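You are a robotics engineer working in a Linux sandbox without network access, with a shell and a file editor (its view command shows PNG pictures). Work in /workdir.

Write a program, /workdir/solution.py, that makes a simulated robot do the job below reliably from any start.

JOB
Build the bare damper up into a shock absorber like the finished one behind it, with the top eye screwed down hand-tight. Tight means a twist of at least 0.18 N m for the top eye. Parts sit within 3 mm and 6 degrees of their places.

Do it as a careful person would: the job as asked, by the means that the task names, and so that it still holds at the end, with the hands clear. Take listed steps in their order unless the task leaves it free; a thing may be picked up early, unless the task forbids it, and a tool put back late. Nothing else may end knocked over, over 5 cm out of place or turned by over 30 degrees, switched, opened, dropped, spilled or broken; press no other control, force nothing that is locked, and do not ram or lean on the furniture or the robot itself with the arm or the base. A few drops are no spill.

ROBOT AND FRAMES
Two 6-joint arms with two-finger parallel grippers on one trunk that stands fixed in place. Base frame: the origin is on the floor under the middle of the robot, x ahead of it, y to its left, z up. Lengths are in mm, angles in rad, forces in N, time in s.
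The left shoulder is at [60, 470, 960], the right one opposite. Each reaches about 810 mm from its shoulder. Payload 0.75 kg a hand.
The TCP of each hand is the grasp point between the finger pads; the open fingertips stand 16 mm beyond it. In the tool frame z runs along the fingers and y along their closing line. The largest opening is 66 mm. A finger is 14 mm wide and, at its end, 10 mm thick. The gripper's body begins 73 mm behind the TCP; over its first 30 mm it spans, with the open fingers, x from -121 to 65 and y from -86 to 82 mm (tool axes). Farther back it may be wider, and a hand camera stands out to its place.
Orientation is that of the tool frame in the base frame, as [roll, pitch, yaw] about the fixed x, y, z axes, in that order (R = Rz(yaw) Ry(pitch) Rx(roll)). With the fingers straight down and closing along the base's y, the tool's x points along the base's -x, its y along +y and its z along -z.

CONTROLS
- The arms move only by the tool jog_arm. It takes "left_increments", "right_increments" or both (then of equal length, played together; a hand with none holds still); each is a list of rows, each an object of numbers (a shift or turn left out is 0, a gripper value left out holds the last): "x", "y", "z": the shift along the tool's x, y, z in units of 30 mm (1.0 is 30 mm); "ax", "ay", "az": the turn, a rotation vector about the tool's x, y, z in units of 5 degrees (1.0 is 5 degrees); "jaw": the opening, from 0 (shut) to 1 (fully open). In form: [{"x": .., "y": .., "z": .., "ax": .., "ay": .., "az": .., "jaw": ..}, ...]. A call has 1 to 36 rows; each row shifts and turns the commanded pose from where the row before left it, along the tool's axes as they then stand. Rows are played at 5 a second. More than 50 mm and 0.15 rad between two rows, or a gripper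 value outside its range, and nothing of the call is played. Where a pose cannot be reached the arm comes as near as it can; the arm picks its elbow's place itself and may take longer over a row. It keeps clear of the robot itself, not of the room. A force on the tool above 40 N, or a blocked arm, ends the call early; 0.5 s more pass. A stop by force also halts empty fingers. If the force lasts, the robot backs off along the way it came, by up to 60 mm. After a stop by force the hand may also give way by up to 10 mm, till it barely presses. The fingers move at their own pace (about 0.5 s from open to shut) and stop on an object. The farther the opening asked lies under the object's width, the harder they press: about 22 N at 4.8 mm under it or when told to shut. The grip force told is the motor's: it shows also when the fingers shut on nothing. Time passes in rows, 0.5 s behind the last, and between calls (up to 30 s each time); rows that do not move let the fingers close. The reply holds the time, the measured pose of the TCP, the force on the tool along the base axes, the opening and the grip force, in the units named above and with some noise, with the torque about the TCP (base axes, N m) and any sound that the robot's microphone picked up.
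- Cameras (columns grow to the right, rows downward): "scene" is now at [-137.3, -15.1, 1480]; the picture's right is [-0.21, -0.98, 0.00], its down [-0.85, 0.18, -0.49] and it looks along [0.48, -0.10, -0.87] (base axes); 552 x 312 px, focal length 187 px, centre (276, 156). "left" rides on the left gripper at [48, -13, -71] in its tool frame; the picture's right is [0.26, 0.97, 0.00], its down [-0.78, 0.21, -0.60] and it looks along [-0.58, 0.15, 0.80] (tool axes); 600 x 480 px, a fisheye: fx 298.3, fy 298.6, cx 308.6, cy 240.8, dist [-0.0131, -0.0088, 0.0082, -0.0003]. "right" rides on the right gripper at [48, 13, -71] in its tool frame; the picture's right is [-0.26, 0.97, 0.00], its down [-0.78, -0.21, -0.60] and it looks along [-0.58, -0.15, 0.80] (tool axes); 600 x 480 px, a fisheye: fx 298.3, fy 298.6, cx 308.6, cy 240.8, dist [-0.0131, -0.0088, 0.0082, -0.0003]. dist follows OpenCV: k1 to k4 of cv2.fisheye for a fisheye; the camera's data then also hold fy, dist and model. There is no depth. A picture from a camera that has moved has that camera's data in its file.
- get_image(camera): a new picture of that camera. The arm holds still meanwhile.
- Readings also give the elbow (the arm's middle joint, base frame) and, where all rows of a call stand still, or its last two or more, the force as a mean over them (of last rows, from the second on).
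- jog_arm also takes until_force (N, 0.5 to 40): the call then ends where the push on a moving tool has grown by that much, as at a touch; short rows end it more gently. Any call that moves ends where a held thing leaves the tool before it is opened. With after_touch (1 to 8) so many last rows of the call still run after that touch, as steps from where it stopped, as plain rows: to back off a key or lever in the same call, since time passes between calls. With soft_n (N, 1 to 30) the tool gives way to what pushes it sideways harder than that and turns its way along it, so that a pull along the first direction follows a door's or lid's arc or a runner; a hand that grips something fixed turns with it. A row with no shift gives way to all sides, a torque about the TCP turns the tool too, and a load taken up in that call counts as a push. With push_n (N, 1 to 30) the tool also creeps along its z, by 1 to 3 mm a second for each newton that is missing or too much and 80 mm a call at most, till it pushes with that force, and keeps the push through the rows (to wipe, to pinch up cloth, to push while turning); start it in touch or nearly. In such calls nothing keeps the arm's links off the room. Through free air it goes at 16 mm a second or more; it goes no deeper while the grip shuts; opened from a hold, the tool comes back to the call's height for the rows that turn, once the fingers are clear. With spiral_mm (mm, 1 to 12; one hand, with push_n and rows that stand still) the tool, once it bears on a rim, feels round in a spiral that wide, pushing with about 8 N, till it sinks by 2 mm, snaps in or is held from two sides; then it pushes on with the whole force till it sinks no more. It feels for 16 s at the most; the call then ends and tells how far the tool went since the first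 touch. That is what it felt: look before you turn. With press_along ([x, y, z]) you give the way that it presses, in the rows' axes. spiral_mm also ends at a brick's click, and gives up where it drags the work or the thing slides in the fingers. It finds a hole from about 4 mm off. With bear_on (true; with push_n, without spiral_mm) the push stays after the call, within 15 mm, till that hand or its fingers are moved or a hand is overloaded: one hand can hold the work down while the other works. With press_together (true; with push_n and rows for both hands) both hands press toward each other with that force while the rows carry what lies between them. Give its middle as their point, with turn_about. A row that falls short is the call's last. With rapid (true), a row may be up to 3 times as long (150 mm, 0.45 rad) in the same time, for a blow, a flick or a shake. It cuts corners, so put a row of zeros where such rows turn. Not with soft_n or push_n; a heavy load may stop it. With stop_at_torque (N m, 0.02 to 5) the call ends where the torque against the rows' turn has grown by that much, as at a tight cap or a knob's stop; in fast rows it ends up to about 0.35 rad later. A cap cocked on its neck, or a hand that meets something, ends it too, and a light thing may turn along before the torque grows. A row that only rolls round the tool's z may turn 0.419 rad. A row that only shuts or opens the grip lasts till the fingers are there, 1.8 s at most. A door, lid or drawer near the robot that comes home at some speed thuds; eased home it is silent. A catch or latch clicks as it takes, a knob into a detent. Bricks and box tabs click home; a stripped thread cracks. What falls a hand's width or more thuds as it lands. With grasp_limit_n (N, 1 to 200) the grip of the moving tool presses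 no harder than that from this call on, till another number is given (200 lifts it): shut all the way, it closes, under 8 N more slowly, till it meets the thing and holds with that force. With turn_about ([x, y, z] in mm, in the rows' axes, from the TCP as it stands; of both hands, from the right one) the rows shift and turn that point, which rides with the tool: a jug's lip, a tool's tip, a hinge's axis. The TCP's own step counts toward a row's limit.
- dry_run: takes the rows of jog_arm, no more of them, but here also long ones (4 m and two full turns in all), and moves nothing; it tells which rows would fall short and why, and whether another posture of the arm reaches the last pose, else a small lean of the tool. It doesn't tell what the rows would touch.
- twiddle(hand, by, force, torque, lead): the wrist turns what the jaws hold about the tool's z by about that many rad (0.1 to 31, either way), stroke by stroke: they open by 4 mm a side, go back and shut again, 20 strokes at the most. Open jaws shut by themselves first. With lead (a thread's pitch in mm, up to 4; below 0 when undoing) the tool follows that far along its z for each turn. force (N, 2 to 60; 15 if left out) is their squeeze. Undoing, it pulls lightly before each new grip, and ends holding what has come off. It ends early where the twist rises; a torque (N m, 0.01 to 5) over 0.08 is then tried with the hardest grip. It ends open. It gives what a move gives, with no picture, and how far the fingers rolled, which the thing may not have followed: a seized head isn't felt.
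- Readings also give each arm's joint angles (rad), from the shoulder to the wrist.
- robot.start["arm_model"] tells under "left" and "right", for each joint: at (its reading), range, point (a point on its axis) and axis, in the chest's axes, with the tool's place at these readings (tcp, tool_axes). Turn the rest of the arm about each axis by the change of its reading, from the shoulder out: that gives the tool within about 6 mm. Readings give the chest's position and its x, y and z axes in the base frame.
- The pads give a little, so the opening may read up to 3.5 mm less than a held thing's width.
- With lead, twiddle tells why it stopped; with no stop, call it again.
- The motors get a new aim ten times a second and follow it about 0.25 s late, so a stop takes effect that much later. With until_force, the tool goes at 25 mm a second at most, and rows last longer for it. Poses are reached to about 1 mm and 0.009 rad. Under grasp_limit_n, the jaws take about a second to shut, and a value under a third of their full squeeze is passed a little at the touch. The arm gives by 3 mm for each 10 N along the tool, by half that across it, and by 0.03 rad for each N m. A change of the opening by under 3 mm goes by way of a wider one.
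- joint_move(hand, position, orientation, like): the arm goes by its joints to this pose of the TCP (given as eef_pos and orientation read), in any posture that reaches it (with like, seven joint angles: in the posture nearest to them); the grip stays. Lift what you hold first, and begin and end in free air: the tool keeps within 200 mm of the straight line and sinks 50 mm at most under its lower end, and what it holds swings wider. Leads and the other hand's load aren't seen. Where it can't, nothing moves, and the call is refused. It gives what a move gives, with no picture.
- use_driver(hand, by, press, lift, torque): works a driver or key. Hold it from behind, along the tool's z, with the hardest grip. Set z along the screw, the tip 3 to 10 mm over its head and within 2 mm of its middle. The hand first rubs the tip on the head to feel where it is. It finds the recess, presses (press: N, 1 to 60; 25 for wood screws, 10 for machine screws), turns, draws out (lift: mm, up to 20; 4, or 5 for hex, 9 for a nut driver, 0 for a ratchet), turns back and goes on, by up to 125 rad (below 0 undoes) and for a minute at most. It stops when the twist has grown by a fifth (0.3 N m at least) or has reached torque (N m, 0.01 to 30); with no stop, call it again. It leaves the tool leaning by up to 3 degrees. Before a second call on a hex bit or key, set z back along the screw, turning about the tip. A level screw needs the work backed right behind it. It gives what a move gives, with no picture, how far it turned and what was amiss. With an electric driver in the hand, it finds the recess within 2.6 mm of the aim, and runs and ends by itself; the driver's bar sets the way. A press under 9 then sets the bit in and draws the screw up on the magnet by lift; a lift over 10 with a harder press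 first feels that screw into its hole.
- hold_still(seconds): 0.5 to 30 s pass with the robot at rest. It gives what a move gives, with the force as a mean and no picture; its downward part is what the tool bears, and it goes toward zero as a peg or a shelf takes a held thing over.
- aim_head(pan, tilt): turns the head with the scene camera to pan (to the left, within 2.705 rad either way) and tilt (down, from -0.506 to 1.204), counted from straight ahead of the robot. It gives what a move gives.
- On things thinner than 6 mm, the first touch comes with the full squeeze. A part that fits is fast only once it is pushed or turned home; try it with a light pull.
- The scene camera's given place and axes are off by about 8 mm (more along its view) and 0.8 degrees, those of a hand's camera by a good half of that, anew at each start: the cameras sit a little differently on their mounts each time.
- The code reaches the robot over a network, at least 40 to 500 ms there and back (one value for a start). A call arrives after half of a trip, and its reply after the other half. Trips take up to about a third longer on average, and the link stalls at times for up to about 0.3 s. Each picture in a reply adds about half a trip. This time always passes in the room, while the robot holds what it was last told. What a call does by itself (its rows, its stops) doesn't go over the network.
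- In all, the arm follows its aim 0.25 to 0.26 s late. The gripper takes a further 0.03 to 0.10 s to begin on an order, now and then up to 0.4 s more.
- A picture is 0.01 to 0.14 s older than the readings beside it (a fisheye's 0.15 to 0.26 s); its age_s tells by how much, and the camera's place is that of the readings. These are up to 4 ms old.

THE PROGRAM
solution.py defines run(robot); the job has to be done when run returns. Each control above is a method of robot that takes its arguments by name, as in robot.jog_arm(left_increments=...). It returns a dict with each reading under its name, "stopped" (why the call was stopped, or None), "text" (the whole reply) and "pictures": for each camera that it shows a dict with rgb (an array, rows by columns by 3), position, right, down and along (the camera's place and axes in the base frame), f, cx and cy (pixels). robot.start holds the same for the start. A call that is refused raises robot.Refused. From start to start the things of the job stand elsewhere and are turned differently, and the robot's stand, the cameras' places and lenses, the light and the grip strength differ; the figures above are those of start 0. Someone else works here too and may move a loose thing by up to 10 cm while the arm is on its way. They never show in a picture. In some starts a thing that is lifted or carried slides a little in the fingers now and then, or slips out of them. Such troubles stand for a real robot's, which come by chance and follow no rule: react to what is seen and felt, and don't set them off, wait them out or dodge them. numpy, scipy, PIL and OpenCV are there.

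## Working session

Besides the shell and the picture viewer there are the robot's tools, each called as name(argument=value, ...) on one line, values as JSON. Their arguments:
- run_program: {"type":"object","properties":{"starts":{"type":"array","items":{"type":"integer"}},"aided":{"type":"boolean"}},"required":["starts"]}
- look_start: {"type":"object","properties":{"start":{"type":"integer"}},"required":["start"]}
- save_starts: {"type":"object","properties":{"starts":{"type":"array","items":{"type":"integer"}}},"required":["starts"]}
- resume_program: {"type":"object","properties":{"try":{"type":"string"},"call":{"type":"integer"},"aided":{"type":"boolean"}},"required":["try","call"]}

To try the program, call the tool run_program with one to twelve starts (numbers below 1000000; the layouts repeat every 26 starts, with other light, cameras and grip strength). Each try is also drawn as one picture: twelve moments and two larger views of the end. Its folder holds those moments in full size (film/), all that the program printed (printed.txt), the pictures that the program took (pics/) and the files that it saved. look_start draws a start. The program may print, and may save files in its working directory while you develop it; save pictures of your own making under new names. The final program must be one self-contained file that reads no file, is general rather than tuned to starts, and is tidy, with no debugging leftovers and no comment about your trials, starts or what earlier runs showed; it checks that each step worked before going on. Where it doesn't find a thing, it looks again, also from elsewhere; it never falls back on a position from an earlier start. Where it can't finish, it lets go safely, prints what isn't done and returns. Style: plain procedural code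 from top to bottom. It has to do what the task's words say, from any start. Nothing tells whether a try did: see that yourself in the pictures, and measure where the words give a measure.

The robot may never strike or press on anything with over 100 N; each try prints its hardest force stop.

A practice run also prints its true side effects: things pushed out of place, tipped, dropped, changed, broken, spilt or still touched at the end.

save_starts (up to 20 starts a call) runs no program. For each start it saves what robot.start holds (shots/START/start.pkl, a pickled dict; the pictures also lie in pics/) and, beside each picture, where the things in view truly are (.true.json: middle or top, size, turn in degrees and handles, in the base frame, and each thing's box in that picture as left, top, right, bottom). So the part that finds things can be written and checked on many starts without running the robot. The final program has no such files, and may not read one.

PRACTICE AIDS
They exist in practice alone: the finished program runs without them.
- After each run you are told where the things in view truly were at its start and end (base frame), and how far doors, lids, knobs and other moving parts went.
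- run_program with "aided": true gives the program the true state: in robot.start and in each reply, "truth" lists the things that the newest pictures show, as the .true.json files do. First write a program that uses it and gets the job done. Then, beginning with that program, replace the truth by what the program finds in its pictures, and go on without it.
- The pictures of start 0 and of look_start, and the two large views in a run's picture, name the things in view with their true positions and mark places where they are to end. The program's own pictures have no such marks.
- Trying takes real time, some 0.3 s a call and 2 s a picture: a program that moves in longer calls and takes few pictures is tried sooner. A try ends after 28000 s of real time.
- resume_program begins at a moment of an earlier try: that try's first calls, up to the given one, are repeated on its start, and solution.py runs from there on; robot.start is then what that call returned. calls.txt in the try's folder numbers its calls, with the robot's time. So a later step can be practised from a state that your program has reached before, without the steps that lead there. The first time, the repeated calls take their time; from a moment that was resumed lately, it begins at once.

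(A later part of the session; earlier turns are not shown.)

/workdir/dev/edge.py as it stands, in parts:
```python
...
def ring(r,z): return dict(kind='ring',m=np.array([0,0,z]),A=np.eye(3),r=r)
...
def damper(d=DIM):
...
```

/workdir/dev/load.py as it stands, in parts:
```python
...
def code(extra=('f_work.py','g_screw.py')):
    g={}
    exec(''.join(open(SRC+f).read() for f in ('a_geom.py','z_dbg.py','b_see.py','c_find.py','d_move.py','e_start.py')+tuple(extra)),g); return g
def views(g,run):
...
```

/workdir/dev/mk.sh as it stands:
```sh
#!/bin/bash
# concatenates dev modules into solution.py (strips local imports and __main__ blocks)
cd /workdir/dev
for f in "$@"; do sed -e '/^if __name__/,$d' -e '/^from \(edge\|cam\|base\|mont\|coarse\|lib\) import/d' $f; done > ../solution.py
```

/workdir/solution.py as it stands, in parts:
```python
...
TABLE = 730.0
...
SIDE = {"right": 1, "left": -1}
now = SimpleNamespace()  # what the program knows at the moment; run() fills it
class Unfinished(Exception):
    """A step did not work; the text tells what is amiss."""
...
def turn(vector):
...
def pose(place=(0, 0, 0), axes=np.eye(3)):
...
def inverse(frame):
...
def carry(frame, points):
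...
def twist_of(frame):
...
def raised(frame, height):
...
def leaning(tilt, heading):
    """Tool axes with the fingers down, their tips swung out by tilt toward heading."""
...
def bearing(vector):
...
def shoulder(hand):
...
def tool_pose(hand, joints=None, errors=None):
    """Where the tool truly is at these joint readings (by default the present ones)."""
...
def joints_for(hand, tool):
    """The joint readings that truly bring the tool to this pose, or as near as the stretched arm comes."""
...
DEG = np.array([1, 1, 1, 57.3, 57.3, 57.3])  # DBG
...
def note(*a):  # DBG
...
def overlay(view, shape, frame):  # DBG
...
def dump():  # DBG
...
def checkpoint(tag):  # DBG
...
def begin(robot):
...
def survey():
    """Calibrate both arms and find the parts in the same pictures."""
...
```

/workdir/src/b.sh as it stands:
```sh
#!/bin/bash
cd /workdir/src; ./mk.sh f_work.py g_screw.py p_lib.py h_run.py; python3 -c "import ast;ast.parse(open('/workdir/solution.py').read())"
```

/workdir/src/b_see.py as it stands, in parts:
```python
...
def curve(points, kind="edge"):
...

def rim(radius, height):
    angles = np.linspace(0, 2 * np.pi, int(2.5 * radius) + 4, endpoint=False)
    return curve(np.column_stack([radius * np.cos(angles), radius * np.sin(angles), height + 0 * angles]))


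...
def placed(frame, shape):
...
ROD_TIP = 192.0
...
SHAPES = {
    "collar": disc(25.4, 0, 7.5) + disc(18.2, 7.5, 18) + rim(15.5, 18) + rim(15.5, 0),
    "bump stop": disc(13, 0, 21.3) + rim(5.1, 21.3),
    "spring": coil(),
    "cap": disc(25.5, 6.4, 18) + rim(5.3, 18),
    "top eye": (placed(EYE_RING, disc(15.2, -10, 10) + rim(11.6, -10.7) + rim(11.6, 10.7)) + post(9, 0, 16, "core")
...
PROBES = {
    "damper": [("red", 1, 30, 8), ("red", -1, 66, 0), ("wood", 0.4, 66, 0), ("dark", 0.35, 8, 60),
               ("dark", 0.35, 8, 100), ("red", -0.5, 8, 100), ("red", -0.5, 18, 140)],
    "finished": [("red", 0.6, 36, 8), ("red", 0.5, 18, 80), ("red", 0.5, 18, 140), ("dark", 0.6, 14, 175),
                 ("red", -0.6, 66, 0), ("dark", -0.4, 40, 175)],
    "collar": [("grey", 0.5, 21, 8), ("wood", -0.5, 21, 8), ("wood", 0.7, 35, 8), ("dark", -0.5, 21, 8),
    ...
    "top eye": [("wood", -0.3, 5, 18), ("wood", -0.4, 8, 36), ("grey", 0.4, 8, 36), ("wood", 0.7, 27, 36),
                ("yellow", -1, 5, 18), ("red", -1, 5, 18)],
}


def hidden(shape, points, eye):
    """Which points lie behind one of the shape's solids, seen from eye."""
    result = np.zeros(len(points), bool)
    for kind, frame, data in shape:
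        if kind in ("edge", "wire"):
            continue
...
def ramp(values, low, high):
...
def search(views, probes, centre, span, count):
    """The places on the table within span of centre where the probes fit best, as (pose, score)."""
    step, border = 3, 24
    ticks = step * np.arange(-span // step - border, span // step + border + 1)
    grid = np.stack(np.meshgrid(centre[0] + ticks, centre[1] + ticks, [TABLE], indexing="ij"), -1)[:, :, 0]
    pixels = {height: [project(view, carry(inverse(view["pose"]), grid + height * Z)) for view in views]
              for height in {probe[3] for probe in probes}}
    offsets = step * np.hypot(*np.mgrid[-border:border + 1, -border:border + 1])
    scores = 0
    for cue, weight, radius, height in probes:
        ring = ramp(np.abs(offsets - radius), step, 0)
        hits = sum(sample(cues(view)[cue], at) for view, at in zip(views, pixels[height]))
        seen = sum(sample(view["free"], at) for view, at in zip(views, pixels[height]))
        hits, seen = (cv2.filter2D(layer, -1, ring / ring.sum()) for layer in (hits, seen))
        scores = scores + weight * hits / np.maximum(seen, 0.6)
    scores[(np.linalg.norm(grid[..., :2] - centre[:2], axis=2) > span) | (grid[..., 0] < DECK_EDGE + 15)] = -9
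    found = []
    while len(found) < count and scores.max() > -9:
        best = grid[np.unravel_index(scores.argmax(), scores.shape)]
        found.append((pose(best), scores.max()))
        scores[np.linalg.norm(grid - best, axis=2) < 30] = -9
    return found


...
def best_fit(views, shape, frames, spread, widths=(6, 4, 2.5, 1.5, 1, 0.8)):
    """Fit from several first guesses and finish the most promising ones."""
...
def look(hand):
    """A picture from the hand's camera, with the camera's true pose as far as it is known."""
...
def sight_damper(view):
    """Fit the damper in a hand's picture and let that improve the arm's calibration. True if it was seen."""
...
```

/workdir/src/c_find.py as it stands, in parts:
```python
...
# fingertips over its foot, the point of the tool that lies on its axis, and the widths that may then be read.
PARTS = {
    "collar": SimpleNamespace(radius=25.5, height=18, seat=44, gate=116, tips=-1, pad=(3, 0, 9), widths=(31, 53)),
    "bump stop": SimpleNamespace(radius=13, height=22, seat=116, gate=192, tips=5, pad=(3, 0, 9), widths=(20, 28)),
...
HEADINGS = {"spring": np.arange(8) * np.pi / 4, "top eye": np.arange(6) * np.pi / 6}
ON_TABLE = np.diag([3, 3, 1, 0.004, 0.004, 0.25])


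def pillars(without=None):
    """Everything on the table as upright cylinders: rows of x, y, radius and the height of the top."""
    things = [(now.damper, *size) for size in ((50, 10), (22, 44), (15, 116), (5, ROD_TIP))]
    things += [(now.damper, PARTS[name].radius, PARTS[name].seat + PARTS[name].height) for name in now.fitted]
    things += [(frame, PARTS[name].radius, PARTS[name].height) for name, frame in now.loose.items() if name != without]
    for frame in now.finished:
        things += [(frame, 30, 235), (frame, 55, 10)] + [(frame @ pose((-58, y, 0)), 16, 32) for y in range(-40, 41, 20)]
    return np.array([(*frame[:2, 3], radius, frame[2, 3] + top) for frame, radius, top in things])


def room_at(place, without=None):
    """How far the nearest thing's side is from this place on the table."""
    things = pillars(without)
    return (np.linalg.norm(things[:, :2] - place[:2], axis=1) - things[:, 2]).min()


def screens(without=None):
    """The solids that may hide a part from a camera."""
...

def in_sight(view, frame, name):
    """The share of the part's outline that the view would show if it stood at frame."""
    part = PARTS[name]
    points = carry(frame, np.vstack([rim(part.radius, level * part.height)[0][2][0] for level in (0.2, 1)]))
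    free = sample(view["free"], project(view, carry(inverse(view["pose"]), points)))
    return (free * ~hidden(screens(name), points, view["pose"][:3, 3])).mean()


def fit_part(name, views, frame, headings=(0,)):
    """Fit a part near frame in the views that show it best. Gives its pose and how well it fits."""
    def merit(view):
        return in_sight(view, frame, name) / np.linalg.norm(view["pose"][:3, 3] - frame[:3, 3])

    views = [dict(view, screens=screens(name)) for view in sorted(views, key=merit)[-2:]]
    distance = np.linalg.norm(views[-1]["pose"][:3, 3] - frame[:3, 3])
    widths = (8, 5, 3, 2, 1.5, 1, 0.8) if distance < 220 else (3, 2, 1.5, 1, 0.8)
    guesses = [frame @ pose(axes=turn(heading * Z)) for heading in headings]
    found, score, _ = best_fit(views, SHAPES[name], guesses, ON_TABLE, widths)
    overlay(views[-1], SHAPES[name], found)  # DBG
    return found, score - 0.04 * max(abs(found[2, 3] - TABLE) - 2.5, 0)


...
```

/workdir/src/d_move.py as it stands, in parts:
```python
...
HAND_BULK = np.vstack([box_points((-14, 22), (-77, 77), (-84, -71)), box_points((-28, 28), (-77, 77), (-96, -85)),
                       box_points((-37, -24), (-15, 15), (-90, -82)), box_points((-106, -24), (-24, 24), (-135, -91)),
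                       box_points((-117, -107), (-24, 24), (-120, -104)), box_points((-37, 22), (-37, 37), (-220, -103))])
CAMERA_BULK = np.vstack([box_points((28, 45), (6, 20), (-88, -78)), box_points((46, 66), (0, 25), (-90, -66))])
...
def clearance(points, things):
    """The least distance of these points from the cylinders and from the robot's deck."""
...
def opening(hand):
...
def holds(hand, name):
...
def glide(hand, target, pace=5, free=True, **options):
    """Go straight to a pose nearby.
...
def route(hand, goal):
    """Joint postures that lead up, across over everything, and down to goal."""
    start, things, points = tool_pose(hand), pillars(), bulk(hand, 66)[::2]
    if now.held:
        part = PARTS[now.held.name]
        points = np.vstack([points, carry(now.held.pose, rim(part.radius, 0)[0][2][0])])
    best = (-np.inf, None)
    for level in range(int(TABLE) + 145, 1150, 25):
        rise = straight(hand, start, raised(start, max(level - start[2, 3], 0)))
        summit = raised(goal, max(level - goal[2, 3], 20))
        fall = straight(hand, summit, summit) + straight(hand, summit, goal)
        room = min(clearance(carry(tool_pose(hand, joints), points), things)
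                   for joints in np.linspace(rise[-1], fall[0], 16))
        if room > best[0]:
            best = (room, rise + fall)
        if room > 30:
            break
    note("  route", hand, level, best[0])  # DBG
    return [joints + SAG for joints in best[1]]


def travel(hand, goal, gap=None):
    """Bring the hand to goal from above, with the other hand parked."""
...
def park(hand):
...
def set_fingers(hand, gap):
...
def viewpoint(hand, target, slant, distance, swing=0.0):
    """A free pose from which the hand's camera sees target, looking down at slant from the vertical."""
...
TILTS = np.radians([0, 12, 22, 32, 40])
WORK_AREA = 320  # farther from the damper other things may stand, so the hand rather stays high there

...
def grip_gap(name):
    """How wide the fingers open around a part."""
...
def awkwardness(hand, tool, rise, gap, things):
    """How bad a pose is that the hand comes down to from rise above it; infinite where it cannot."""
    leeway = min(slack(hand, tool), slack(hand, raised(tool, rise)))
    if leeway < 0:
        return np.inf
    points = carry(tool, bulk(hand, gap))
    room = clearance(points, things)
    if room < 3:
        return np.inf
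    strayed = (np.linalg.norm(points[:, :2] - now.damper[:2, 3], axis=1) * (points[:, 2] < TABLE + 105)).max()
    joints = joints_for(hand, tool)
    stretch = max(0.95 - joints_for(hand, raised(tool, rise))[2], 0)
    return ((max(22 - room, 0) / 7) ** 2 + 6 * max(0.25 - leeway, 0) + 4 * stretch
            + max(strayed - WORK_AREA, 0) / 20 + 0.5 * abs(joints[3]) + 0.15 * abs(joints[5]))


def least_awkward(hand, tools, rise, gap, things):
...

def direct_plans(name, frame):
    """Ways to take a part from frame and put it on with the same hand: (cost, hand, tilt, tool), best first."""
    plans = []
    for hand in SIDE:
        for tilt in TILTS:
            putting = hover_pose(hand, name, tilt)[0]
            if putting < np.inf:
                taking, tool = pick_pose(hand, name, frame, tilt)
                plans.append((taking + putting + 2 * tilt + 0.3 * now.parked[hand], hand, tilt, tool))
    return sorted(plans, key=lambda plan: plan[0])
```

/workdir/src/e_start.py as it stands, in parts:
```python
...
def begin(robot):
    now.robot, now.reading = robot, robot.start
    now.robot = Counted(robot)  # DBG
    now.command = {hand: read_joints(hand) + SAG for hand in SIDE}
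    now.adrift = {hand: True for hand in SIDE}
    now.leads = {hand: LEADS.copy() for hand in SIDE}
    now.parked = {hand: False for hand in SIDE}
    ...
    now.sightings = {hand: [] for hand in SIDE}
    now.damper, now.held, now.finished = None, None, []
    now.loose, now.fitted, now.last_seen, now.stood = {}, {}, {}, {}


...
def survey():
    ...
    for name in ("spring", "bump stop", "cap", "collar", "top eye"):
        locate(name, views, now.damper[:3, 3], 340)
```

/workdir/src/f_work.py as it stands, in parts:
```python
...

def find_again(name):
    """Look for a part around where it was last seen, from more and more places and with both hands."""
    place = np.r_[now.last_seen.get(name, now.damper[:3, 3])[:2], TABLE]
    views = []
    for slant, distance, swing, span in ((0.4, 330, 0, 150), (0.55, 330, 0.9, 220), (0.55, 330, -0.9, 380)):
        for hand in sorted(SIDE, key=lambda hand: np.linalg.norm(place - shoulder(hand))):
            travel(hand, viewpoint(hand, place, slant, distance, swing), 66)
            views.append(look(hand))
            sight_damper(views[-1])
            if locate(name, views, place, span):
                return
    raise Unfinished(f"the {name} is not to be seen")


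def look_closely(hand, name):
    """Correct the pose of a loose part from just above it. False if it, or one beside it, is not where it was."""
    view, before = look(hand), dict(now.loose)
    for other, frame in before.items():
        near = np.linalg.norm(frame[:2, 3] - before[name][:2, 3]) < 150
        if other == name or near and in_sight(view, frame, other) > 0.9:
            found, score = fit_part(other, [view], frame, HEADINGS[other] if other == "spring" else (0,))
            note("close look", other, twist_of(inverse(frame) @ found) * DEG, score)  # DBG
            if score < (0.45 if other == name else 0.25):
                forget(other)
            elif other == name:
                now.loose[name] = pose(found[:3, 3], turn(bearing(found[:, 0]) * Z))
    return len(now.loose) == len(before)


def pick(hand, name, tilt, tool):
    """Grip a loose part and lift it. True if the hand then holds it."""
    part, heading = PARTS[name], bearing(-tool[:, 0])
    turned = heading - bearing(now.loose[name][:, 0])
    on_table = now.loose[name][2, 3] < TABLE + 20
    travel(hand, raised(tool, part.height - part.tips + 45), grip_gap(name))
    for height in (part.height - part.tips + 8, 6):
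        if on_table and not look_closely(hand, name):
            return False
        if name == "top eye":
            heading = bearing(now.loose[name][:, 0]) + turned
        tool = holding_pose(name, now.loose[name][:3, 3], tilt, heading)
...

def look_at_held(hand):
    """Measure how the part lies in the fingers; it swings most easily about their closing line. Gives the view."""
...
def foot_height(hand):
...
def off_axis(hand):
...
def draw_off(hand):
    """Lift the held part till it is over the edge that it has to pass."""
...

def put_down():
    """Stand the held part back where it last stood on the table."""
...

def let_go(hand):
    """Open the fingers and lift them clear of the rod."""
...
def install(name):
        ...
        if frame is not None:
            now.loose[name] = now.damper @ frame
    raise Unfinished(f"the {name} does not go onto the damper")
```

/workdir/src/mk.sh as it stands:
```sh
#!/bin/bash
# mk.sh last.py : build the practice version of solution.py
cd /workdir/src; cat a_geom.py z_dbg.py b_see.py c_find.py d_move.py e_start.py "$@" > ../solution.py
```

```bash
cd /workdir; cp -r src dev/src_025; cp solution.py dev/solution_025.py
cd src; python3 - <<'E'
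import re
def sub(f,a,b,n=1):
    s=open(f).read(); assert s.count(a)>=1,(f,a); 
    if n==1: assert s.count(a)==1,(f,a,s.count(a))
    open(f,'w').write(s.replace(a,b))
sub('b_see.py','''                ("yellow", -1, 5, 18), ("red", -1, 5, 18)],
}
''','''                ("yellow", -1, 5, 18), ("red", -1, 5, 18)],
}
LYING_PROBES = {
    "bump stop": PROBES["bump stop"],
    "spring": [("red", 0.9, 12, 25), ("red", 0.6, 30, 25), ("red", 1.5, 52, 25), ("red", -1.5, 70, 25)],
    "top eye": [("dark", 0.3, 8, 21), ("grey", 0.4, 13, 21), ("wood", 0.5, 29, 21), ("yellow", -1, 8, 21),
                ("red", -1, 8, 21)],
}
''')
sub('c_find.py','''ON_TABLE = np.diag([3, 3, 1, 0.004, 0.004, 0.25])
''','''ON_TABLE = np.diag([3, 3, 1, 0.004, 0.004, 0.25])
# Parts that can fall over: how high the axis then lies, how far from the foot they are gripped, and the headings
# and rolls in which they look different.
FALLEN = {"bump stop": (13, 11, np.arange(-3, 3) * np.pi / 6, (0,)),
          "spring": (24.5, 58, np.arange(-6, 6) * np.pi / 12, np.arange(4) * np.pi / 2),
          "top eye": (11, 32.5, np.arange(12) * np.pi / 6, (0,))}
# A loose part's pose is now.loose[name] @ now.rest[name]: an upright pose, and how it stands or lies on that.
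STANDING = np.eye(4)


def lying(name, roll):
    """The rest of a part that lies with its foot toward x."""
    flank, waist = FALLEN[name][:2]
    return pose(flank * Z, np.column_stack([-Y, Z, -X])) @ pose(-waist * Z, turn(roll * Z))


def lies(rest):
    return rest[2, 2] < 0.5
''')
sub('c_find.py','''    things += [(frame, PARTS[name].radius, PARTS[name].height) for name, frame in now.loose.items() if name != without]
''','''    for name, frame in now.loose.items():
        radius, height = PARTS[name].radius, PARTS[name].height
        if name != without:
            things.append((frame, height / 2 + 10, 2 * radius) if lies(now.rest[name]) else (frame, radius, height))
''')
s=open('c_find.py').read()
s=s[:s.index('def fit_part')]+'''def fit_part(name, views, frame, rest, headings=(0,)):
    """Fit a part near frame in the views that show it best. Gives the corrected frame and how well it fits."""
    def merit(view):
        return in_sight(view, frame @ rest, name) / np.linalg.norm(view["pose"][:3, 3] - frame[:3, 3])

    views = [dict(view, screens=screens(name)) for view in sorted(views, key=merit)[-2:]]
    distance = np.linalg.norm(views[-1]["pose"][:3, 3] - frame[:3, 3])
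    widths = (8, 5, 3, 2, 1.5, 1, 0.8) if distance < 220 else (3, 2, 1.5, 1, 0.8)
    guesses = [frame @ pose(axes=turn(heading * Z)) for heading in headings]
    found, score, _ = best_fit(views, placed(rest, SHAPES[name]), guesses, ON_TABLE, widths)
    overlay(views[-1], SHAPES[name], found @ rest)  # DBG
    return pose(found[:3, 3], turn(bearing(found[:, 0]) * Z)), score - 0.04 * max(abs(found[2, 3] - TABLE) - 2.5, 0)


def candidates(name, views, centre, span, may_lie):
    """Where the part's colours show: (frame, how well they fit, its rest there, the headings to try)."""
    found = [(*hit, STANDING, HEADINGS.get(name, (0,))) for hit in search(views, PROBES[name], centre, span, 6)]
    if may_lie and name in FALLEN:
        headings, rolls = FALLEN[name][2:]
        found += [(*hit, lying(name, roll), headings)
                  for hit in search(views, LYING_PROBES[name], centre, span, 2) for roll in rolls]
    return sorted(found, key=lambda candidate: -candidate[1])


def best_match(name, views, centre, span, may_lie=True, least=0.9):
    """The likeliest find of a part within span of centre, or None: (frame, rest, the parts it was mistaken for)."""
    best = None
    for frame, colour, rest, headings in candidates(name, views, centre, span, may_lie):
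        rivals = [other for other, at in now.loose.items()
                  if other != name and np.linalg.norm(at[:2, 3] - frame[:2, 3]) < 25]
        if colour > 0.3 and colour / 2 + 0.85 > least and (rivals or room_at(frame[:3, 3], name) > 0):
            found, score = fit_part(name, views, frame, rest, headings)
            note("  candidate", name, lies(rest), found[:3, 3], np.degrees(bearing(found[:, 0])), colour, score)  # DBG
            if score > 0.45 and colour / 2 + score > least:
                if all(score > fit_part(other, views, now.loose[other], now.rest[other])[1] for other in rivals):
                    best, least = (pose([*found[:2, 3], TABLE], found[:3, :3]), rest, rivals), colour / 2 + score
    return best


def forget(name):
    now.last_seen[name] = now.loose.pop(name)[:3, 3]


def locate(name, views, centre, span, **options):
    """Find a part within span of centre and note its pose. True if the views show it."""
    match = best_match(name, views, centre, span, **options)
    if match:
        now.loose[name], now.rest[name], mistaken = match
        for other in mistaken:
            forget(other)
    return bool(match)


'''
open('c_find.py','w').write(s)
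sub('e_start.py','''    now.loose, now.fitted, now.last_seen, now.stood = {}, {}, {}, {}
''','''    now.loose, now.rest, now.fitted, now.last_seen, now.stood = {}, {}, {}, {}, {}
''')
sub('e_start.py','locate(name, views, now.damper[:3, 3], 340)','locate(name, views, now.damper[:3, 3], 340, may_lie=False)')
sub('d_move.py','''        points = np.vstack([points, carry(now.held.pose, rim(part.radius, 0)[0][2][0])])
''','''        points = np.vstack([points, carry(now.held.pose, ends(part))])
''')
sub('d_move.py','''        part = PARTS[now.held.name]
        points = np.vstack([points, carry(now.held.pose, ends(part))])
''','''        points = np.vstack([points, carry(now.held.pose, ends(now.held.name))])
''')
sub('c_find.py','''def in_sight(view, frame, name):
    """The share of the part's outline that the view would show if it stood at frame."""
    part = PARTS[name]
    points = carry(frame, np.vstack([rim(part.radius, level * part.height)[0][2][0] for level in (0.2, 1)]))
''','''def ends(name):
    """Points round the foot and the top of a part."""
    return np.vstack([ring(PARTS[name].radius, height) for height in (0, PARTS[name].height)])


def in_sight(view, frame, name):
    """The share of the part's outline that the view would show if it were at frame."""
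    points = carry(frame, ends(name))
''')
sub('b_see.py','''def rim(radius, height):
    angles = np.linspace(0, 2 * np.pi, int(2.5 * radius) + 4, endpoint=False)
    return curve(np.column_stack([radius * np.cos(angles), radius * np.sin(angles), height + 0 * angles]))
''','''def ring(radius, height):
    angles = np.linspace(0, 2 * np.pi, int(2.5 * radius) + 4, endpoint=False)
    return np.column_stack([radius * np.cos(angles), radius * np.sin(angles), height + 0 * angles])


def rim(radius, height):
    return curve(ring(radius, height))
''')
sub('b_see.py','''        ring = ramp(np.abs(offsets - radius), step, 0)
''','''        band = ramp(np.abs(offsets - radius), step, 0)
''')
sub('b_see.py','cv2.filter2D(layer, -1, ring / ring.sum())','cv2.filter2D(layer, -1, band / band.sum())')
sub('d_move.py','''    room = clearance(points, things)
    if room < 3:''','''    room = min(clearance(points, things), carry(tool, np.vstack([HAND_BULK, CAMERA_BULK]))[:, 2].min() - TABLE)
    if room < 3:''')
sub('d_move.py','''def direct_plans(name, frame):''','''def setting_pose(hand, name, grip, frames):
    """The best way to leave a part that lies in the tool at grip in one of these frames: (awkwardness, tool pose)."""
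    return least_awkward(hand, [frame @ inverse(grip) for frame in frames], 45, grip_gap(name), pillars(name))


def direct_plans(name, frame):''')
s=open('f_work.py').read()
a=s.index('def find_again'); b=s.index('def look_at_held')
s=s[:a]+'''def find_again(name):
    """Look for a part around where it was last seen and then all over, from several places and with both hands."""
    middle = now.damper[:3, 3]
    last = np.r_[now.last_seen.get(name, middle)[:2], TABLE]
    views = []
    for place, slant, distance, swing, span in ((last, 0.4, 330, 0, 150), (last, 0.55, 330, 0.9, 220),
                                                (middle, 0.5, 400, -0.9, 380)):
        for hand in sorted(SIDE, key=lambda hand: np.linalg.norm(place - shoulder(hand))):
            travel(hand, viewpoint(hand, place, slant, distance, swing), 66)
            views.append(look(hand))
            sight_damper(views[-1])
            if locate(name, views, place, span):
                return
    if not locate(name, views, middle, 380, least=0.6):
        raise Unfinished(f"the {name} is not to be seen")


def look_closely(hand, name):
    """Correct the pose of a loose part from just above it. False if it, or one beside it, is not as it was."""
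    view, before = look(hand), dict(now.loose)
    for other, frame in before.items():
        rest, near = now.rest[other], np.linalg.norm(frame[:2, 3] - before[name][:2, 3]) < 150
        if other == name or near and in_sight(view, frame @ rest, other) > 0.9:
            headings = HEADINGS[other] if other == "spring" and not lies(rest) else (0,)
            found, score = fit_part(other, [view], frame, rest, headings)
            note("close look", other, twist_of(inverse(frame) @ found) * DEG, score)  # DBG
            match = other == name and score < 0.55 and best_match(name, [view], frame[:3, 3], 45)
            if score < (0.42 if other == name else 0.25) or match and lies(match[1]) != lies(rest):
                forget(other)
            elif other == name:
                now.loose[name] = found
    return len(now.loose) == len(before)


def pick(hand, name, planned):
    """Grip a loose part in about the planned tool pose. True if the hand then holds it."""
    part, expected = PARTS[name], now.loose[name]
    on_table, round_about = expected[2, 3] < TABLE + 20, name != "top eye" and not lies(now.rest[name])
    travel(hand, raised(planned, part.height - part.tips + 45), grip_gap(name))
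    for height in (part.height - part.tips + 8, 6):
        if on_table and not look_closely(hand, name):
            return False
        frame = pose(now.loose[name][:3, 3], expected[:3, :3]) if round_about else now.loose[name]
        tool = frame @ inverse(expected) @ planned
        glide(hand, raised(tool, height))
    glide(hand, tool, 3, free=False)
    set_fingers(hand, 0)
    note("gripped", name, opening(hand), now.reading[hand + "_gripper_force"])  # DBG
    if not holds(hand, name):
        set_fingers(hand, grip_gap(name))
        forget(name)
        return False
    grip = inverse(tool_pose(hand)) @ now.loose.pop(name) @ now.rest[name]
    grip[1, 3] -= (grip @ [0, 0, FALLEN[name][1] * lies(now.rest[name]) if name in FALLEN else 0, 1])[1]
    now.held = SimpleNamespace(name=name, hand=hand, taken=grip, pose=grip)
    if on_table and not (lies(now.rest[name]) and name in now.stood):
        now.stood[name] = frame[:3, 3]
    if not on_table:
        draw_off(hand)
    return True


def upright_frames(place):
    return [pose(place, turn(heading * Z)) for heading in np.arange(30) * np.pi / 15]


def put_down(rest=STANDING, frames=None):
    """Set the held part on the table in one of these frames; by default upright where it last stood."""
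    name, hand = now.held.name, now.held.hand
    if off_axis(hand) < 15:
        glide(hand, raised(tool_pose(hand), max(ROD_TIP + 18 - foot_height(hand), 0)), free=False)
    frames = frames or upright_frames(now.stood[name])
    for height in (40, 15):
        grip = now.held.pose if PARTS[name].height > 40 else now.held.taken
        tool = setting_pose(hand, name, grip @ inverse(rest), frames)[1]
        frames = [tool @ grip @ inverse(rest)]
        if height > 20:
            travel(hand, raised(tool, height))
            look_at_held(hand)
    glide(hand, raised(tool, height))
    glide(hand, raised(tool, -2), 3, free=False)
    now.held, now.loose[name], now.rest[name] = None, frames[0], rest
    set_fingers(hand, grip_gap(name))


def stand_up(name):
    """Stand up a part that has fallen over. Where no hand can, it is first laid in a handier direction."""
    frame, rest, plans = now.loose[name], now.rest[name], []
    place, foot = now.stood.get(name, frame[:3, 3]), bearing(frame[:, 0])
    for hand in SIDE:
        outward = bearing(place - shoulder(hand))
        handier = [pose(place, turn((outward + swing) * Z)) for swing in (-0.9, 0.9)]
        for leans, new_rest, frames in (((0.55, 0.65, 0.8), STANDING, upright_frames(place)),
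                                        ((-0.4, 0, 0.4), rest, handier)):
            for axes in [leaning(lean, foot) for lean in leans] + [leaning(-lean, foot + np.pi) for lean in leans]:
                tool = pose(frame[:3, 3] + FALLEN[name][0] * Z - axes @ FINGER_END, axes)
                cost = awkwardness(hand, tool, 45, grip_gap(name), pillars(name)) + 8 * lies(new_rest)
                if cost < np.inf:
                    cost += setting_pose(hand, name, inverse(tool) @ frame @ rest @ inverse(new_rest), frames)[0]
                plans.append((cost, hand, tool, new_rest, frames))
    cost, hand, tool, new_rest, frames = min(plans, key=lambda plan: plan[0])
    note("=== stand up", name, cost, hand, lies(new_rest), tool[:3, 2], tool[2, 0], joints_for(hand, tool))  # DBG
    if cost == np.inf:
        raise Unfinished(f"the {name} has fallen over where no hand gets at it")
    if pick(hand, name, tool):
        put_down(new_rest, frames)


def take(name):
    """Find a part and grip it upright. Gives the hand and the tilt of its grip."""
    for _ in range(8):
        for other in 2 * list(PARTS):
            if other not in now.loose and other not in now.fitted:
                find_again(other)
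        if lies(now.rest[name]):
            stand_up(name)
            continue
        plans = [plan for plan in direct_plans(name, now.loose[name]) if plan[0] < np.inf]
        if not plans:
            raise Unfinished(f"no hand gets at the {name}")
        cost, hand, tilt, tool = plans[0]
        note("=== plan", name, cost, hand, np.degrees(tilt), np.degrees(bearing(-tool[:, 0])))  # DBG
        if pick(hand, name, tool):
            return hand, tilt
    raise Unfinished(f"the fingers do not get hold of the {name}")


'''+s[b:]
a=s.index('def put_down():'); b=s.index('def let_go')
s=s[:a]+s[b:]
s=s.replace('''            now.loose[name] = now.damper @ frame
''','''            now.loose[name], now.rest[name] = now.damper @ frame, STANDING
''')
open('f_work.py','w').write(s)
sub('c_find.py','''PARTS = {
''','''FINGER_END = (3, 0, 9)
PARTS = {
''')
s=open('c_find.py').read(); s=s.replace('pad=(3, 0, 9)','pad=FINGER_END'); open('c_find.py','w').write(s)
E
./b.sh; head -12 c_find.py; cat > ../dev/t15.py <<'E'
from load import *
import time
g=code(); now=g['now']; log=[]; g['note']=lambda *a: print('   ',*[("%.2f"%v if isinstance(v,(float,np.floating)) else v) for v in a])
for item in sys.argv[2:]:
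    run,n=item.split(':'); V=views(g,run); v=V[int(n)]; name=sys.argv[1]
    vars(now).update(v['state']); now.rest={k:np.eye(4) for k in now.loose}; now.last_seen={}
    c=g['carry'](v['pose'],np.array([0,0,1.])); d=c-v['pose'][:3,3]; c=c+d*(730-c[2])/d[2]
    now.loose.pop(name,None); t=time.time(); print(item); r=g['best_match'](name,[v],c,220); print('  ->',r and (r[0][:3,3],g['lies'](r[1])),'%.1fs'%(time.time()-t))
E
cd ../dev; python3 t15.py "top eye" 025_start5:31 025_start5:32 025_start5:34 023_start13:37 023_start13:38 025_start2:32 025_start15:31 025_start15:32 025_start5:29
```

```text
# ---------------------------------------------------------------- the parts and where they are

# For each part in the order of fitting: its radius and height; the height of its foot over the table once it is
# fitted (seat) and where it meets a narrow fit on its way down (gate); and for its grip the height of the
# fingertips over its foot, the point of the tool that lies on its axis, and the widths that may then be read.
FINGER_END = (3, 0, 9)
PARTS = {
    "collar": SimpleNamespace(radius=25.5, height=18, seat=44, gate=116, tips=-1, pad=FINGER_END, widths=(31, 53)),
    "bump stop": SimpleNamespace(radius=13, height=22, seat=116, gate=192, tips=5, pad=FINGER_END, widths=(20, 28)),
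    "spring": SimpleNamespace(radius=24.5, height=115, seat=52, gate=137, tips=80, pad=FINGER_END, widths=(42, 51)),
    "cap": SimpleNamespace(radius=25.5, height=18, seat=161, gate=192, tips=5, pad=FINGER_END, widths=(46, 53)),
    "top eye": SimpleNamespace(radius=18, height=48, seat=185, gate=193, tips=18, pad=(0, 0, 3), widths=(16, 33)),
025_start5:31
      candidate top eye False [456.68 177.71 729.51] 131.86 1.02 0.58
      candidate top eye True [462.6  172.69 729.85] 10.58 0.98 0.79
  -> (array([462.6 , 172.69, 730.  ]), np.True_) 1.2s
025_start5:32
      candidate top eye False [459.23 175.62 729.09] 16.91 1.04 0.42
      candidate top eye True [460.82 172.27 731.6 ] 9.64 0.94 0.75
  -> (array([460.82, 172.27, 730.  ]), np.True_) 0.7s
025_start5:34
      candidate top eye True [461.96 171.99 732.67] 9.94 1.05 0.70
      candidate top eye False [461.24 172.55 726.82] 9.69 1.03 0.45
  -> (array([461.96, 171.99, 730.  ]), np.True_) 0.5s
023_start13:37
      candidate top eye True [493.77 -74.48 730.33] 157.73 1.03 0.76
      candidate top eye False [483.39 -81.15 728.43] 37.23 0.96 0.36
  -> (array([493.77, -74.48, 730.  ]), np.True_) 0.7s
023_start13:38
      candidate top eye True [494.47 -75.49 729.62] 158.13 1.01 0.80
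      candidate top eye False [483.   -82.46 729.86] 51.04 1.01 0.56
  -> (array([494.47, -75.49, 730.  ]), np.True_) 0.6s
025_start2:32
      candidate top eye False [354.22 156.89 729.33] 127.83 1.05 0.70
  -> (array([354.22, 156.89, 730.  ]), np.False_) 0.4s
025_start15:31
      candidate top eye False [ 455.23 -111.76  729.61] 44.15 1.08 0.73
  -> (array([ 455.23, -111.76,  730.  ]), np.False_) 0.3s
025_start15:32
      candidate top eye False [ 454.77 -110.4   728.52] 46.25 1.09 0.72
  -> (array([ 454.77, -110.4 ,  730.  ]), np.False_) 0.4s
025_start5:29
      candidate top eye False [497.11 173.15 730.9 ] 94.31 1.10 0.70
      candidate top eye True [501.83 177.18 730.79] -56.36 0.83 0.24
  -> (array([497.11, 173.15, 730.  ]), np.False_) 0.6s
```

```bash
cd /workdir/src; python3 - <<'E'
def sub(f,a,b):
    s=open(f).read(); assert s.count(a)==1,(f,a,s.count(a)); open(f,'w').write(s.replace(a,b))
sub('c_find.py','''FINGER_END = (3, 0, 9)
PARTS = {''','''PARTS = {''')
sub('c_find.py','''# For each part in the order''','''FINGER_END = (3, 0, 9)  # the middle of the pads' ends, in the tool frame
# For each part in the order''')
sub('f_work.py','''    grip = inverse(tool_pose(hand)) @ now.loose.pop(name) @ now.rest[name]
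    grip[1, 3] -= (grip @ [0, 0, FALLEN[name][1] * lies(now.rest[name]) if name in FALLEN else 0, 1])[1]
    now.held = SimpleNamespace(name=name, hand=hand, taken=grip, pose=grip)
''','''    centred = inverse(tool_pose(hand)) @ now.loose.pop(name)
    centred[1, 3] = 0
    now.held = SimpleNamespace(name=name, hand=hand, taken=centred @ now.rest[name], pose=centred @ now.rest[name])
''')
sub('d_move.py','''def setting_pose(hand, name, grip, frames):
    """The best way to leave a part that lies in the tool at grip in one of these frames: (awkwardness, tool pose)."""
    return least_awkward(hand, [frame @ inverse(grip) for frame in frames], 45, grip_gap(name), pillars(name))
''','''def setting_pose(hand, name, grip, rest, frames):
    """The best way to leave a part, held at grip, with this rest in one of these frames: (awkwardness, tool pose)."""
    things = pillars(name)
    free = [frame for frame in frames if clearance(carry(frame @ rest, ends(name)), things) > 8]
    return least_awkward(hand, [frame @ rest @ inverse(grip) for frame in free or frames], 45, grip_gap(name), things)
''')
s=open('f_work.py').read()
a=s.index('def upright_frames'); b=s.index('def take(')
s=s[:a]+'''def all_round(place):
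    return [pose(place, turn(heading * Z)) for heading in np.arange(30) * np.pi / 15]


def put_down(rest, frames):
    """Set the held part on the table with this rest, in the handiest of these frames."""
    name, hand = now.held.name, now.held.hand
    grip = now.held.pose if name in FALLEN else now.held.taken
    tool = setting_pose(hand, name, grip, rest, frames)[1]
    frame = tool @ grip @ inverse(rest)
    travel(hand, raised(tool, 35))
    if name in FALLEN:
        look_at_held(hand)
        tool = frame @ rest @ inverse(now.held.pose)
    glide(hand, raised(tool, 8))
    glide(hand, raised(tool, -2), 3, free=False)
    now.held, now.loose[name], now.rest[name] = None, frame, rest
    set_fingers(hand, grip_gap(name))


def stand_up(name):
    """Stand up a part that has fallen over. Where no hand can, it is first laid in a handier direction."""
    frame, rest, plans = now.loose[name], now.rest[name], []
    places, foot = (frame[:3, 3], now.stood.get(name, frame[:3, 3])), bearing(frame[:, 0])
    upright = all_round(places[0]) + all_round(places[1])
    for hand in SIDE:
        handier = [pose(place, turn((bearing(place - shoulder(hand)) + swing) * Z))
                   for place in places for swing in (-1.2, -0.7, 0.7, 1.2)]
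        for leans, goal in (((0.55, 0.65, 0.8), (STANDING, upright)), ((-0.4, 0, 0.4), (rest, handier))):
            for axes in [leaning(lean, foot) for lean in leans] + [leaning(-lean, foot + np.pi) for lean in leans]:
                tool = pose(frame[:3, 3] + FALLEN[name][0] * Z - axes @ FINGER_END, axes)
                cost = awkwardness(hand, tool, 45, grip_gap(name), pillars(name)) + 8 * lies(goal[0])
                if cost < np.inf:
                    cost += setting_pose(hand, name, inverse(tool) @ frame @ rest, *goal)[0]
                plans.append((cost, hand, tool, goal))
    cost, hand, tool, goal = min(plans, key=lambda plan: plan[0])
    note("=== stand up", name, cost, hand, lies(goal[0]), tool[:3, 2], tool[2, 0], joints_for(hand, tool))  # DBG
    if cost == np.inf:
        raise Unfinished(f"the {name} has fallen over where no hand gets at it")
    if pick(hand, name, tool):
        put_down(*goal)


'''+s[b:]
s=s.replace('''def let_go(hand):''','''def put_back():
    """Stand the held part where it last stood on the table."""
    hand = now.held.hand
    if off_axis(hand) < 15:
        glide(hand, raised(tool_pose(hand), max(ROD_TIP + 18 - foot_height(hand), 0)), free=False)
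    put_down(STANDING, all_round(now.stood[now.held.name]))


def let_go(hand):''')
s=s.replace("                put_down()\n","                put_back()\n")
open('f_work.py','w').write(s)
sub('h_run.py','put_down()','put_back()')
E
cat > p_top.py <<'E'
def topple(name, inward):
    frame = now.loose[name]; rest = lying(name, 0); plans = []
    for hand in SIDE:
        for axes in [leaning(l, 0) for l in (.55, .65, .8)] + [leaning(-l, np.pi) for l in (.55, .65, .8)]:
            grip = inverse(pose(FALLEN[name][0] * Z - axes @ FINGER_END, axes)) @ rest
            ups = [frame @ pose(axes=turn(h * Z)) for h in ((0, np.pi) if name == "top eye" else np.arange(20) * np.pi / 10)]
            c, tool = least_awkward(hand, [u @ inverse(grip) for u in ups], 45, grip_gap(name), pillars(name))
            if c < np.inf: c += setting_pose(hand, name, grip, rest, all_round(frame[:3, 3]))[0]
            plans.append((c, hand, tool, grip))
    c, hand, tool, grip = min(plans, key=lambda p: p[0]); note("=== topple", name, c, hand)
    if c == np.inf or not pick(hand, name, tool): return False
    r = inverse(pose(FALLEN[name][0] * Z - (rest @ inverse(grip))[:3, :3] @ FINGER_END, (rest @ inverse(grip))[:3, :3]))
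    fix = twist_of(inverse(now.held.pose) @ grip)[3:]
    rest2 = lying(name, -fix[2]) if name != "top eye" else rest @ pose(axes=turn(round(fix[2] / np.pi) * np.pi * Z))
    put_down(rest2, all_round(frame[:3, 3])); now.rest[name] = rest
    if inward is not None:
        forget(name); find_again(name)
        f = now.loose[name]; rest = now.rest[name]; plans = []
        if not lies(rest): return True
        for hand in SIDE:
            for h in (0, np.pi):
                axes = leaning(0, bearing(f[:, 0]) + h); tool = pose(f[:3, 3] + FALLEN[name][0] * Z - axes @ FINGER_END, axes)
                goal = [pose(f[:3, 3], turn((bearing(shoulder(hand) - f[:3, 3]) + inward) * Z))]
                plans.append((awkwardness(hand, tool, 45, grip_gap(name), pillars(name)) + setting_pose(hand, name, inverse(tool) @ f @ rest, rest, goal)[0], hand, tool, goal))
        c, hand, tool, goal = min(plans, key=lambda p: p[0]); note("=== turn", name, c, hand)
        if c < np.inf and pick(hand, name, tool): put_down(rest, goal)
    return True


def run(robot):
    begin(robot)
    rng = np.random.default_rng(int(abs(robot.start["left_eef_pos"][0]) * 10))
    try:
        survey()
        for name in ("top eye", "spring", "bump stop"):
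            checkpoint(name)
            try:
                if name not in now.loose: find_again(name)
                if not topple(name, rng.uniform(-1, 1) if name == "top eye" or rng.random() < .3 else None): print(name, "not toppled"); continue
                if name in now.loose: forget(name)
                note("=== recover", name)
                take(name); look_at_held(now.held.hand); put_back(); print(name, "recovered", now.reading["clock"])
            except Lost as e:
                print(e)
            except Unfinished as e:
                print(name, "FAILED", e)
    finally:
        dump()
    for hand in SIDE: park(hand)
E
./mk.sh f_work.py g_screw.py p_lib.py p_top.py; cat p_lib.py; python3 -m pyflakes ../solution.py 2>&1 | head
cat > ../dev/t16.py <<'E'
# offline: can a fallen part be stood up, for all headings
from load import *
import time
g=code(); now=g['now']; g['note']=lambda *a:None; pose,turn,Z=g['pose'],g['turn'],g['Z']
class Done(Exception): pass
for run in sys.argv[1:]:
    for name,ck in (("top eye","eye"),("spring","spring"),("bump stop","stop")):
        st=pickle.load(open(f'/workdir/runs/{run}/state_{ck}.pkl','rb'))[1]; out=[]
        for h in np.arange(12)*np.pi/6:
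            vars(now).update(pickle.loads(pickle.dumps(st))); now.rest={k:np.eye(4) for k in now.loose}; now.stood={}
            if name not in now.loose: break
            p=now.loose[name][:3,3]; now.stood[name]=p
            now.loose[name]=pose(p-turn(h*Z)[:,0]*{"top eye":35,"spring":80,"bump stop":20}[name],turn(h*Z)); now.rest[name]=g['lying'](name,0)
            if g['clearance'](g['carry'](now.loose[name]@now.rest[name],g['ends'](name)),g['pillars'](name))<0: out.append('   -'); continue
            def nt(*a):
                if a[0]=="=== stand up": out.append(('%3.0f'%a[2] if a[2]<99 else 'inf')+('t' if a[4] else ' ')); raise Done
            g['note']=nt
            try: g['stand_up'](name)
            except Done: pass
        print(run,name.ljust(10),p.round(),' '.join(out))
E
cd ../dev; time python3 t16.py 025_start0 025_start2 025_start3 025_start5 025_start6 025_start8 025_start11 025_start12 025_start13 025_start14 025_start15 025_start17
```

```text
def say(hand, tag):  # DBG
    r = now.reading; t = tool_pose(hand)  # DBG
    note(tag, "tool", t[:3, 3] - now.damper[:3, 3], "lean", np.degrees(t[:2, 2]), "q5 %.2f" % read_joints(hand)[5], "F", r[hand + "_contact_force"], "twist", twist_felt(hand), "w", opening(hand), [(t["centre"], t["yaw"]) for t in r.get("truth", []) if t["name"] == "top eye"])  # DBG
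python3.13: No module named pyflakes
025_start0 top eye    [490. 206. 730.]   5    8t   8t   8t   8t   9t   8t   5    2    2    3    8t
025_start0 spring     [336. 166. 730.]   9t inf     - inf  inf  inf    8    4    1    2    8t   8t
025_start0 bump stop  [384. -11. 730.]   7    8t   8t   6    7   10t  13t inf   13t  17t  14t inf 
025_start2 top eye    [358. 155. 730.]   2   10t   9t   9t inf    2    1    1    1    2    8t   8t
025_start2 spring     [314. 232. 730.]   9t   9t   9t inf    8  inf    1    2    4    5    8t   8t
025_start2 bump stop  [436. -10. 730.]  13t  17t  10t  14t inf  inf  inf  inf    7    8   12t  13t
025_start3 top eye    [347.  65. 730.]   4    4    8t   8t   2    8t   8t   4    3    4    8t   6 
025_start3 spring     [ 434. -107.  730.]    -    - inf    3   10t   8t  10t  10t  10t   2    6  inf 
025_start3 bump stop  [ 478. -189.  730.]  17t inf  inf   13t inf  inf  inf  inf   20t  13t  17t inf 
025_start5 top eye    [499. 175. 730.]   2    8t   3    8t   9t   9t   8t   8t   5    4    4    8t
025_start5 spring     [ 415. -120.  730.]   3    8t   6    4  inf     -    -    - inf   10t    -    -
025_start5 bump stop  [456.  62. 730.]   8t   9t   9t  10t  10t  10t  10t   9t   9t   8t   8t   8t
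025_start6 top eye    [331. -25. 730.]   9    9   15t inf     -    -    -    - inf    3    9t   8 
025_start6 spring     [455.  54. 730.]  11t    -    -    - inf  inf  inf  inf    2    1    8t   3 
025_start6 bump stop  [552. -69. 730.]  17t  13t  12  inf  inf  inf  inf  inf  inf  inf  inf  inf 
025_start8 top eye    [345. 139. 730.]   4    3    4    8t   8t   8t   2    2    3    3    8t   8t
025_start8 spring     [428.  98. 730.] inf   10t    -   3    9t   9t  10t   9t   4    4  inf    7 
025_start8 bump stop  [353.  74. 730.]  11   15t  17t inf  inf  inf  inf  inf   19t inf  inf  inf 
025_start11 top eye    [326.   5. 730.]   8t   9t   9t   2    2    5   14t  12t  12t  11t  18t   9t
025_start11 spring     [372. -87. 730.]   4    8t   8t   5    4    7    9t    -    - inf    7  inf 
025_start11 bump stop  [473. 135. 730.]  12t  10t  15t  13t  13t   9t   8t   8t   6    6   11  inf 
025_start12 top eye    [ 318. -157.  730.]  11t  12t   8t   2  inf     -    -    - inf    8    2    9t
025_start12 spring     [533.  58. 730.]   1    1    3    3  inf  inf  inf  inf  inf    7    6    4 
025_start12 bump stop  [ 414. -288.  730.]   8t   8t   8t   8t   6    6    8t   8t   8t   8t   8t   6 
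025_start13 top eye    [455. -81. 730.]   2    8t   8t   2    3   10t  11t inf  inf   11t  13t   9t
025_start13 spring     [479. 163. 730.]    -  15t    -  15t   9t    -   9t   8t   2    1    3     -
025_start13 bump stop  [246.  55. 730.]   9t   9t  15t inf    6    8    9t   8    7  inf   16t   9t
025_start14 top eye    [ 306. -192.  730.]   8t   8t   8t   4    1    1    1    9t inf   10t   9t   8t
025_start14 spring     [484.  43. 730.]    -    -  14t   2  inf  inf  inf  inf    7    3    3    8t
025_start14 bump stop  [567.  14. 730.] inf  inf   10  inf  inf  inf  inf  inf  inf  inf  inf  inf 
025_start15 top eye    [ 459. -111.  730.]  11t  11t   6    6    8t   9t  10t  10t   9t   3   12t   9t
025_start15 spring     [452.  24. 730.]   1     -    -    - inf  inf  inf   12t   3    3    8t   3 
025_start15 bump stop  [260. -78. 730.]  16t  17t inf  inf  inf   17t inf  inf  inf   17t inf   18t
025_start17 top eye    [ 447. -134.  730.]  10t  10t   6    8t   8t  10t   9t   9t   9t   4   10t  10t
025_start17 spring     [419. -11. 730.]   8     -    -    -  14t inf  inf  inf    1    2    8t   2 
025_start17 bump stop  [304.  42. 730.]   9t   8t   8t  10t   9t   9t   9t   9t   6    8t   8t   9t
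real	1m39.284s
user	1m37.401s
sys	0m0.105s
```

```bash
cd /workdir/src; python3 - <<'E'
def sub(f,a,b):
    s=open(f).read(); assert s.count(a)==1,(f,a,s.count(a)); open(f,'w').write(s.replace(a,b))
s=open('f_work.py').read()
a=s.index('def stand_up'); b=s.index('def take(')
s=s[:a]+'''def stand_up(name):
    """Stand up a part that has fallen over. Where that is awkward, it is first laid in a handier direction."""
    for reluctance in (8, 40):
        frame, rest = now.loose[name], now.rest[name]
        spots = all_round(frame[:3, 3]) + all_round(now.stood.get(name, frame[:3, 3]))
        cost, hand, tool = moving_plan(name, lying_grips(name, frame, RAISING_LEANS), STANDING, spots)
        handy = sorted(spots, key=lambda spot: min(
            least_awkward(hand, lying_grips(name, spot, RAISING_LEANS), 45, grip_gap(name), pillars(name))[0]
            for hand in SIDE))[:10]
        skews = (-0.6, 0, 0.6) if name == "top eye" else (0,)
        detour = moving_plan(name, lying_grips(name, frame, (-0.7, -0.35, 0, 0.35, 0.7), skews), rest, handy)
        note("=== stand up", name, cost, hand, detour[0], detour[1], tool[:3, 2], tool[2, 0], joints_for(hand, tool))  # DBG
        if min(cost, detour[0]) == np.inf:
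            raise Unfinished(f"the {name} has fallen over where no hand gets at it")
        if cost < detour[0] + reluctance:
            if pick(hand, name, tool):
                put_down(STANDING, spots)
            return
        if not pick(detour[1], name, detour[2]):
            return
        put_down(rest, handy)


'''+s[b:]
open('f_work.py','w').write(s)
s=open('d_move.py').read()
s=s.replace('''WORK_AREA = 320''','''RAISING_LEANS = (0.55, 0.65, 0.8)  # toward a lying part's foot, so that the hand can turn it upright
WORK_AREA = 320''')
s=s.rstrip('\n')+'''


def lying_grips(name, frame, leans, skews=(0,)):
    """Tool poses across a part that lies at frame, the fingertips leaning toward its foot, either way round."""
    foot = bearing(frame[:, 0])
    ways = [leaning(side * lean, foot + skew + (side < 0) * np.pi) for lean in leans for skew in skews for side in (1, -1)]
    return [pose(frame[:3, 3] + FALLEN[name][0] * Z - axes @ FINGER_END, axes) for axes in ways]


def moving_plan(name, tools, rest, frames):
    """The best of these grips for leaving a loose part with this rest in one of these frames: (cost, hand, tool)."""
    plans = []
    for hand in SIDE:
        for tool in tools:
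            cost = awkwardness(hand, tool, 45, grip_gap(name), pillars(name))
            if cost < np.inf:
                cost += setting_pose(hand, name, inverse(tool) @ now.loose[name] @ now.rest[name], rest, frames)[0]
            plans.append((cost, hand, tool))
    return min(plans, key=lambda plan: plan[0])


'''
open('d_move.py','w').write(s)
s=open('../dev/t16.py').read()
s=s.replace("out.append(('%3.0f'%a[2] if a[2]<99 else 'inf')+('t' if a[4] else ' '))","out.append(('%3.0f '%a[2] if a[2]<a[4]+8 else '%3.0ft'%a[4]))")
open('../dev/t16.py','w').write(s)
E
./mk.sh f_work.py g_screw.py p_lib.py p_top.py; cd ../dev; nproc; (for r in 0 3 6 8 12 13; do python3 t16.py 025_start$r > /tmp/o$r.txt & done; wait); cat /tmp/o{0,3,6,8,12,13}.txt
```

```text
2
025_start0 top eye    [490. 206. 730.]   5    0t   0t   0t   0t   0t   0t   5    2    2    3    0t
025_start0 spring     [336. 166. 730.]   1t inft    - inft inft inft   8    4    1    2    0t   0t
025_start0 bump stop  [384. -11. 730.]   7    0t   0t   6    7    2t   5t inft   5t   9t   8t inft
025_start3 top eye    [347.  65. 730.]   4    4    0t   0t   2    0t   0t   4    3    4    0t   6 
025_start3 spring     [ 434. -107.  730.]    -    - inft   3    1t   0t   1t   3t   2t   2    6  inft
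025_start3 bump stop  [ 478. -189.  730.]   8t inft inft   6t inft inft inft  14t   7t   4t   8t  10t
025_start6 top eye    [331. -25. 730.]   0t   9    2t  11t    -    -    -    -   9t   3    1t   8 
025_start6 spring     [455.  54. 730.]   3t    -    -    - inft inft inft inft   2    1    0t   3 
025_start6 bump stop  [552. -69. 730.]   8t   2t  12  inft inft inft inft inft inft inft inft inft
025_start8 top eye    [345. 139. 730.]   4    3    4    0t   0t   0t   2    2    3    3    0t   0t
025_start8 spring     [428.  98. 730.] inft   2t    -   3    1t   1t   1t   1t   4    4  inft   7 
025_start8 bump stop  [353.  74. 730.]  11    7t   5t   7t inft inft inft inft inft inft inft inft
025_start12 top eye    [ 318. -157.  730.]   0t   0t   0t   2    7t    -    -    - inft   8    2    1t
025_start12 spring     [533.  58. 730.]   1    1    3    3  inft inft inft inft inft   7    6    4 
025_start12 bump stop  [ 414. -288.  730.]   0t   0t   0t   0t   6    6    0t   0t   0t   1t   0t   6 
025_start13 top eye    [455. -81. 730.]   2    0t   0t   2    3    1t   1t   1t   2t   2t   2t   1t
025_start13 spring     [479. 163. 730.]    -   7t    -   6t   1t    -   1t   0t   2    1    3     -
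025_start13 bump stop  [246.  55. 730.]   5t   9t inft inft   6    0t   1t   8    7  inft inft   9t
```

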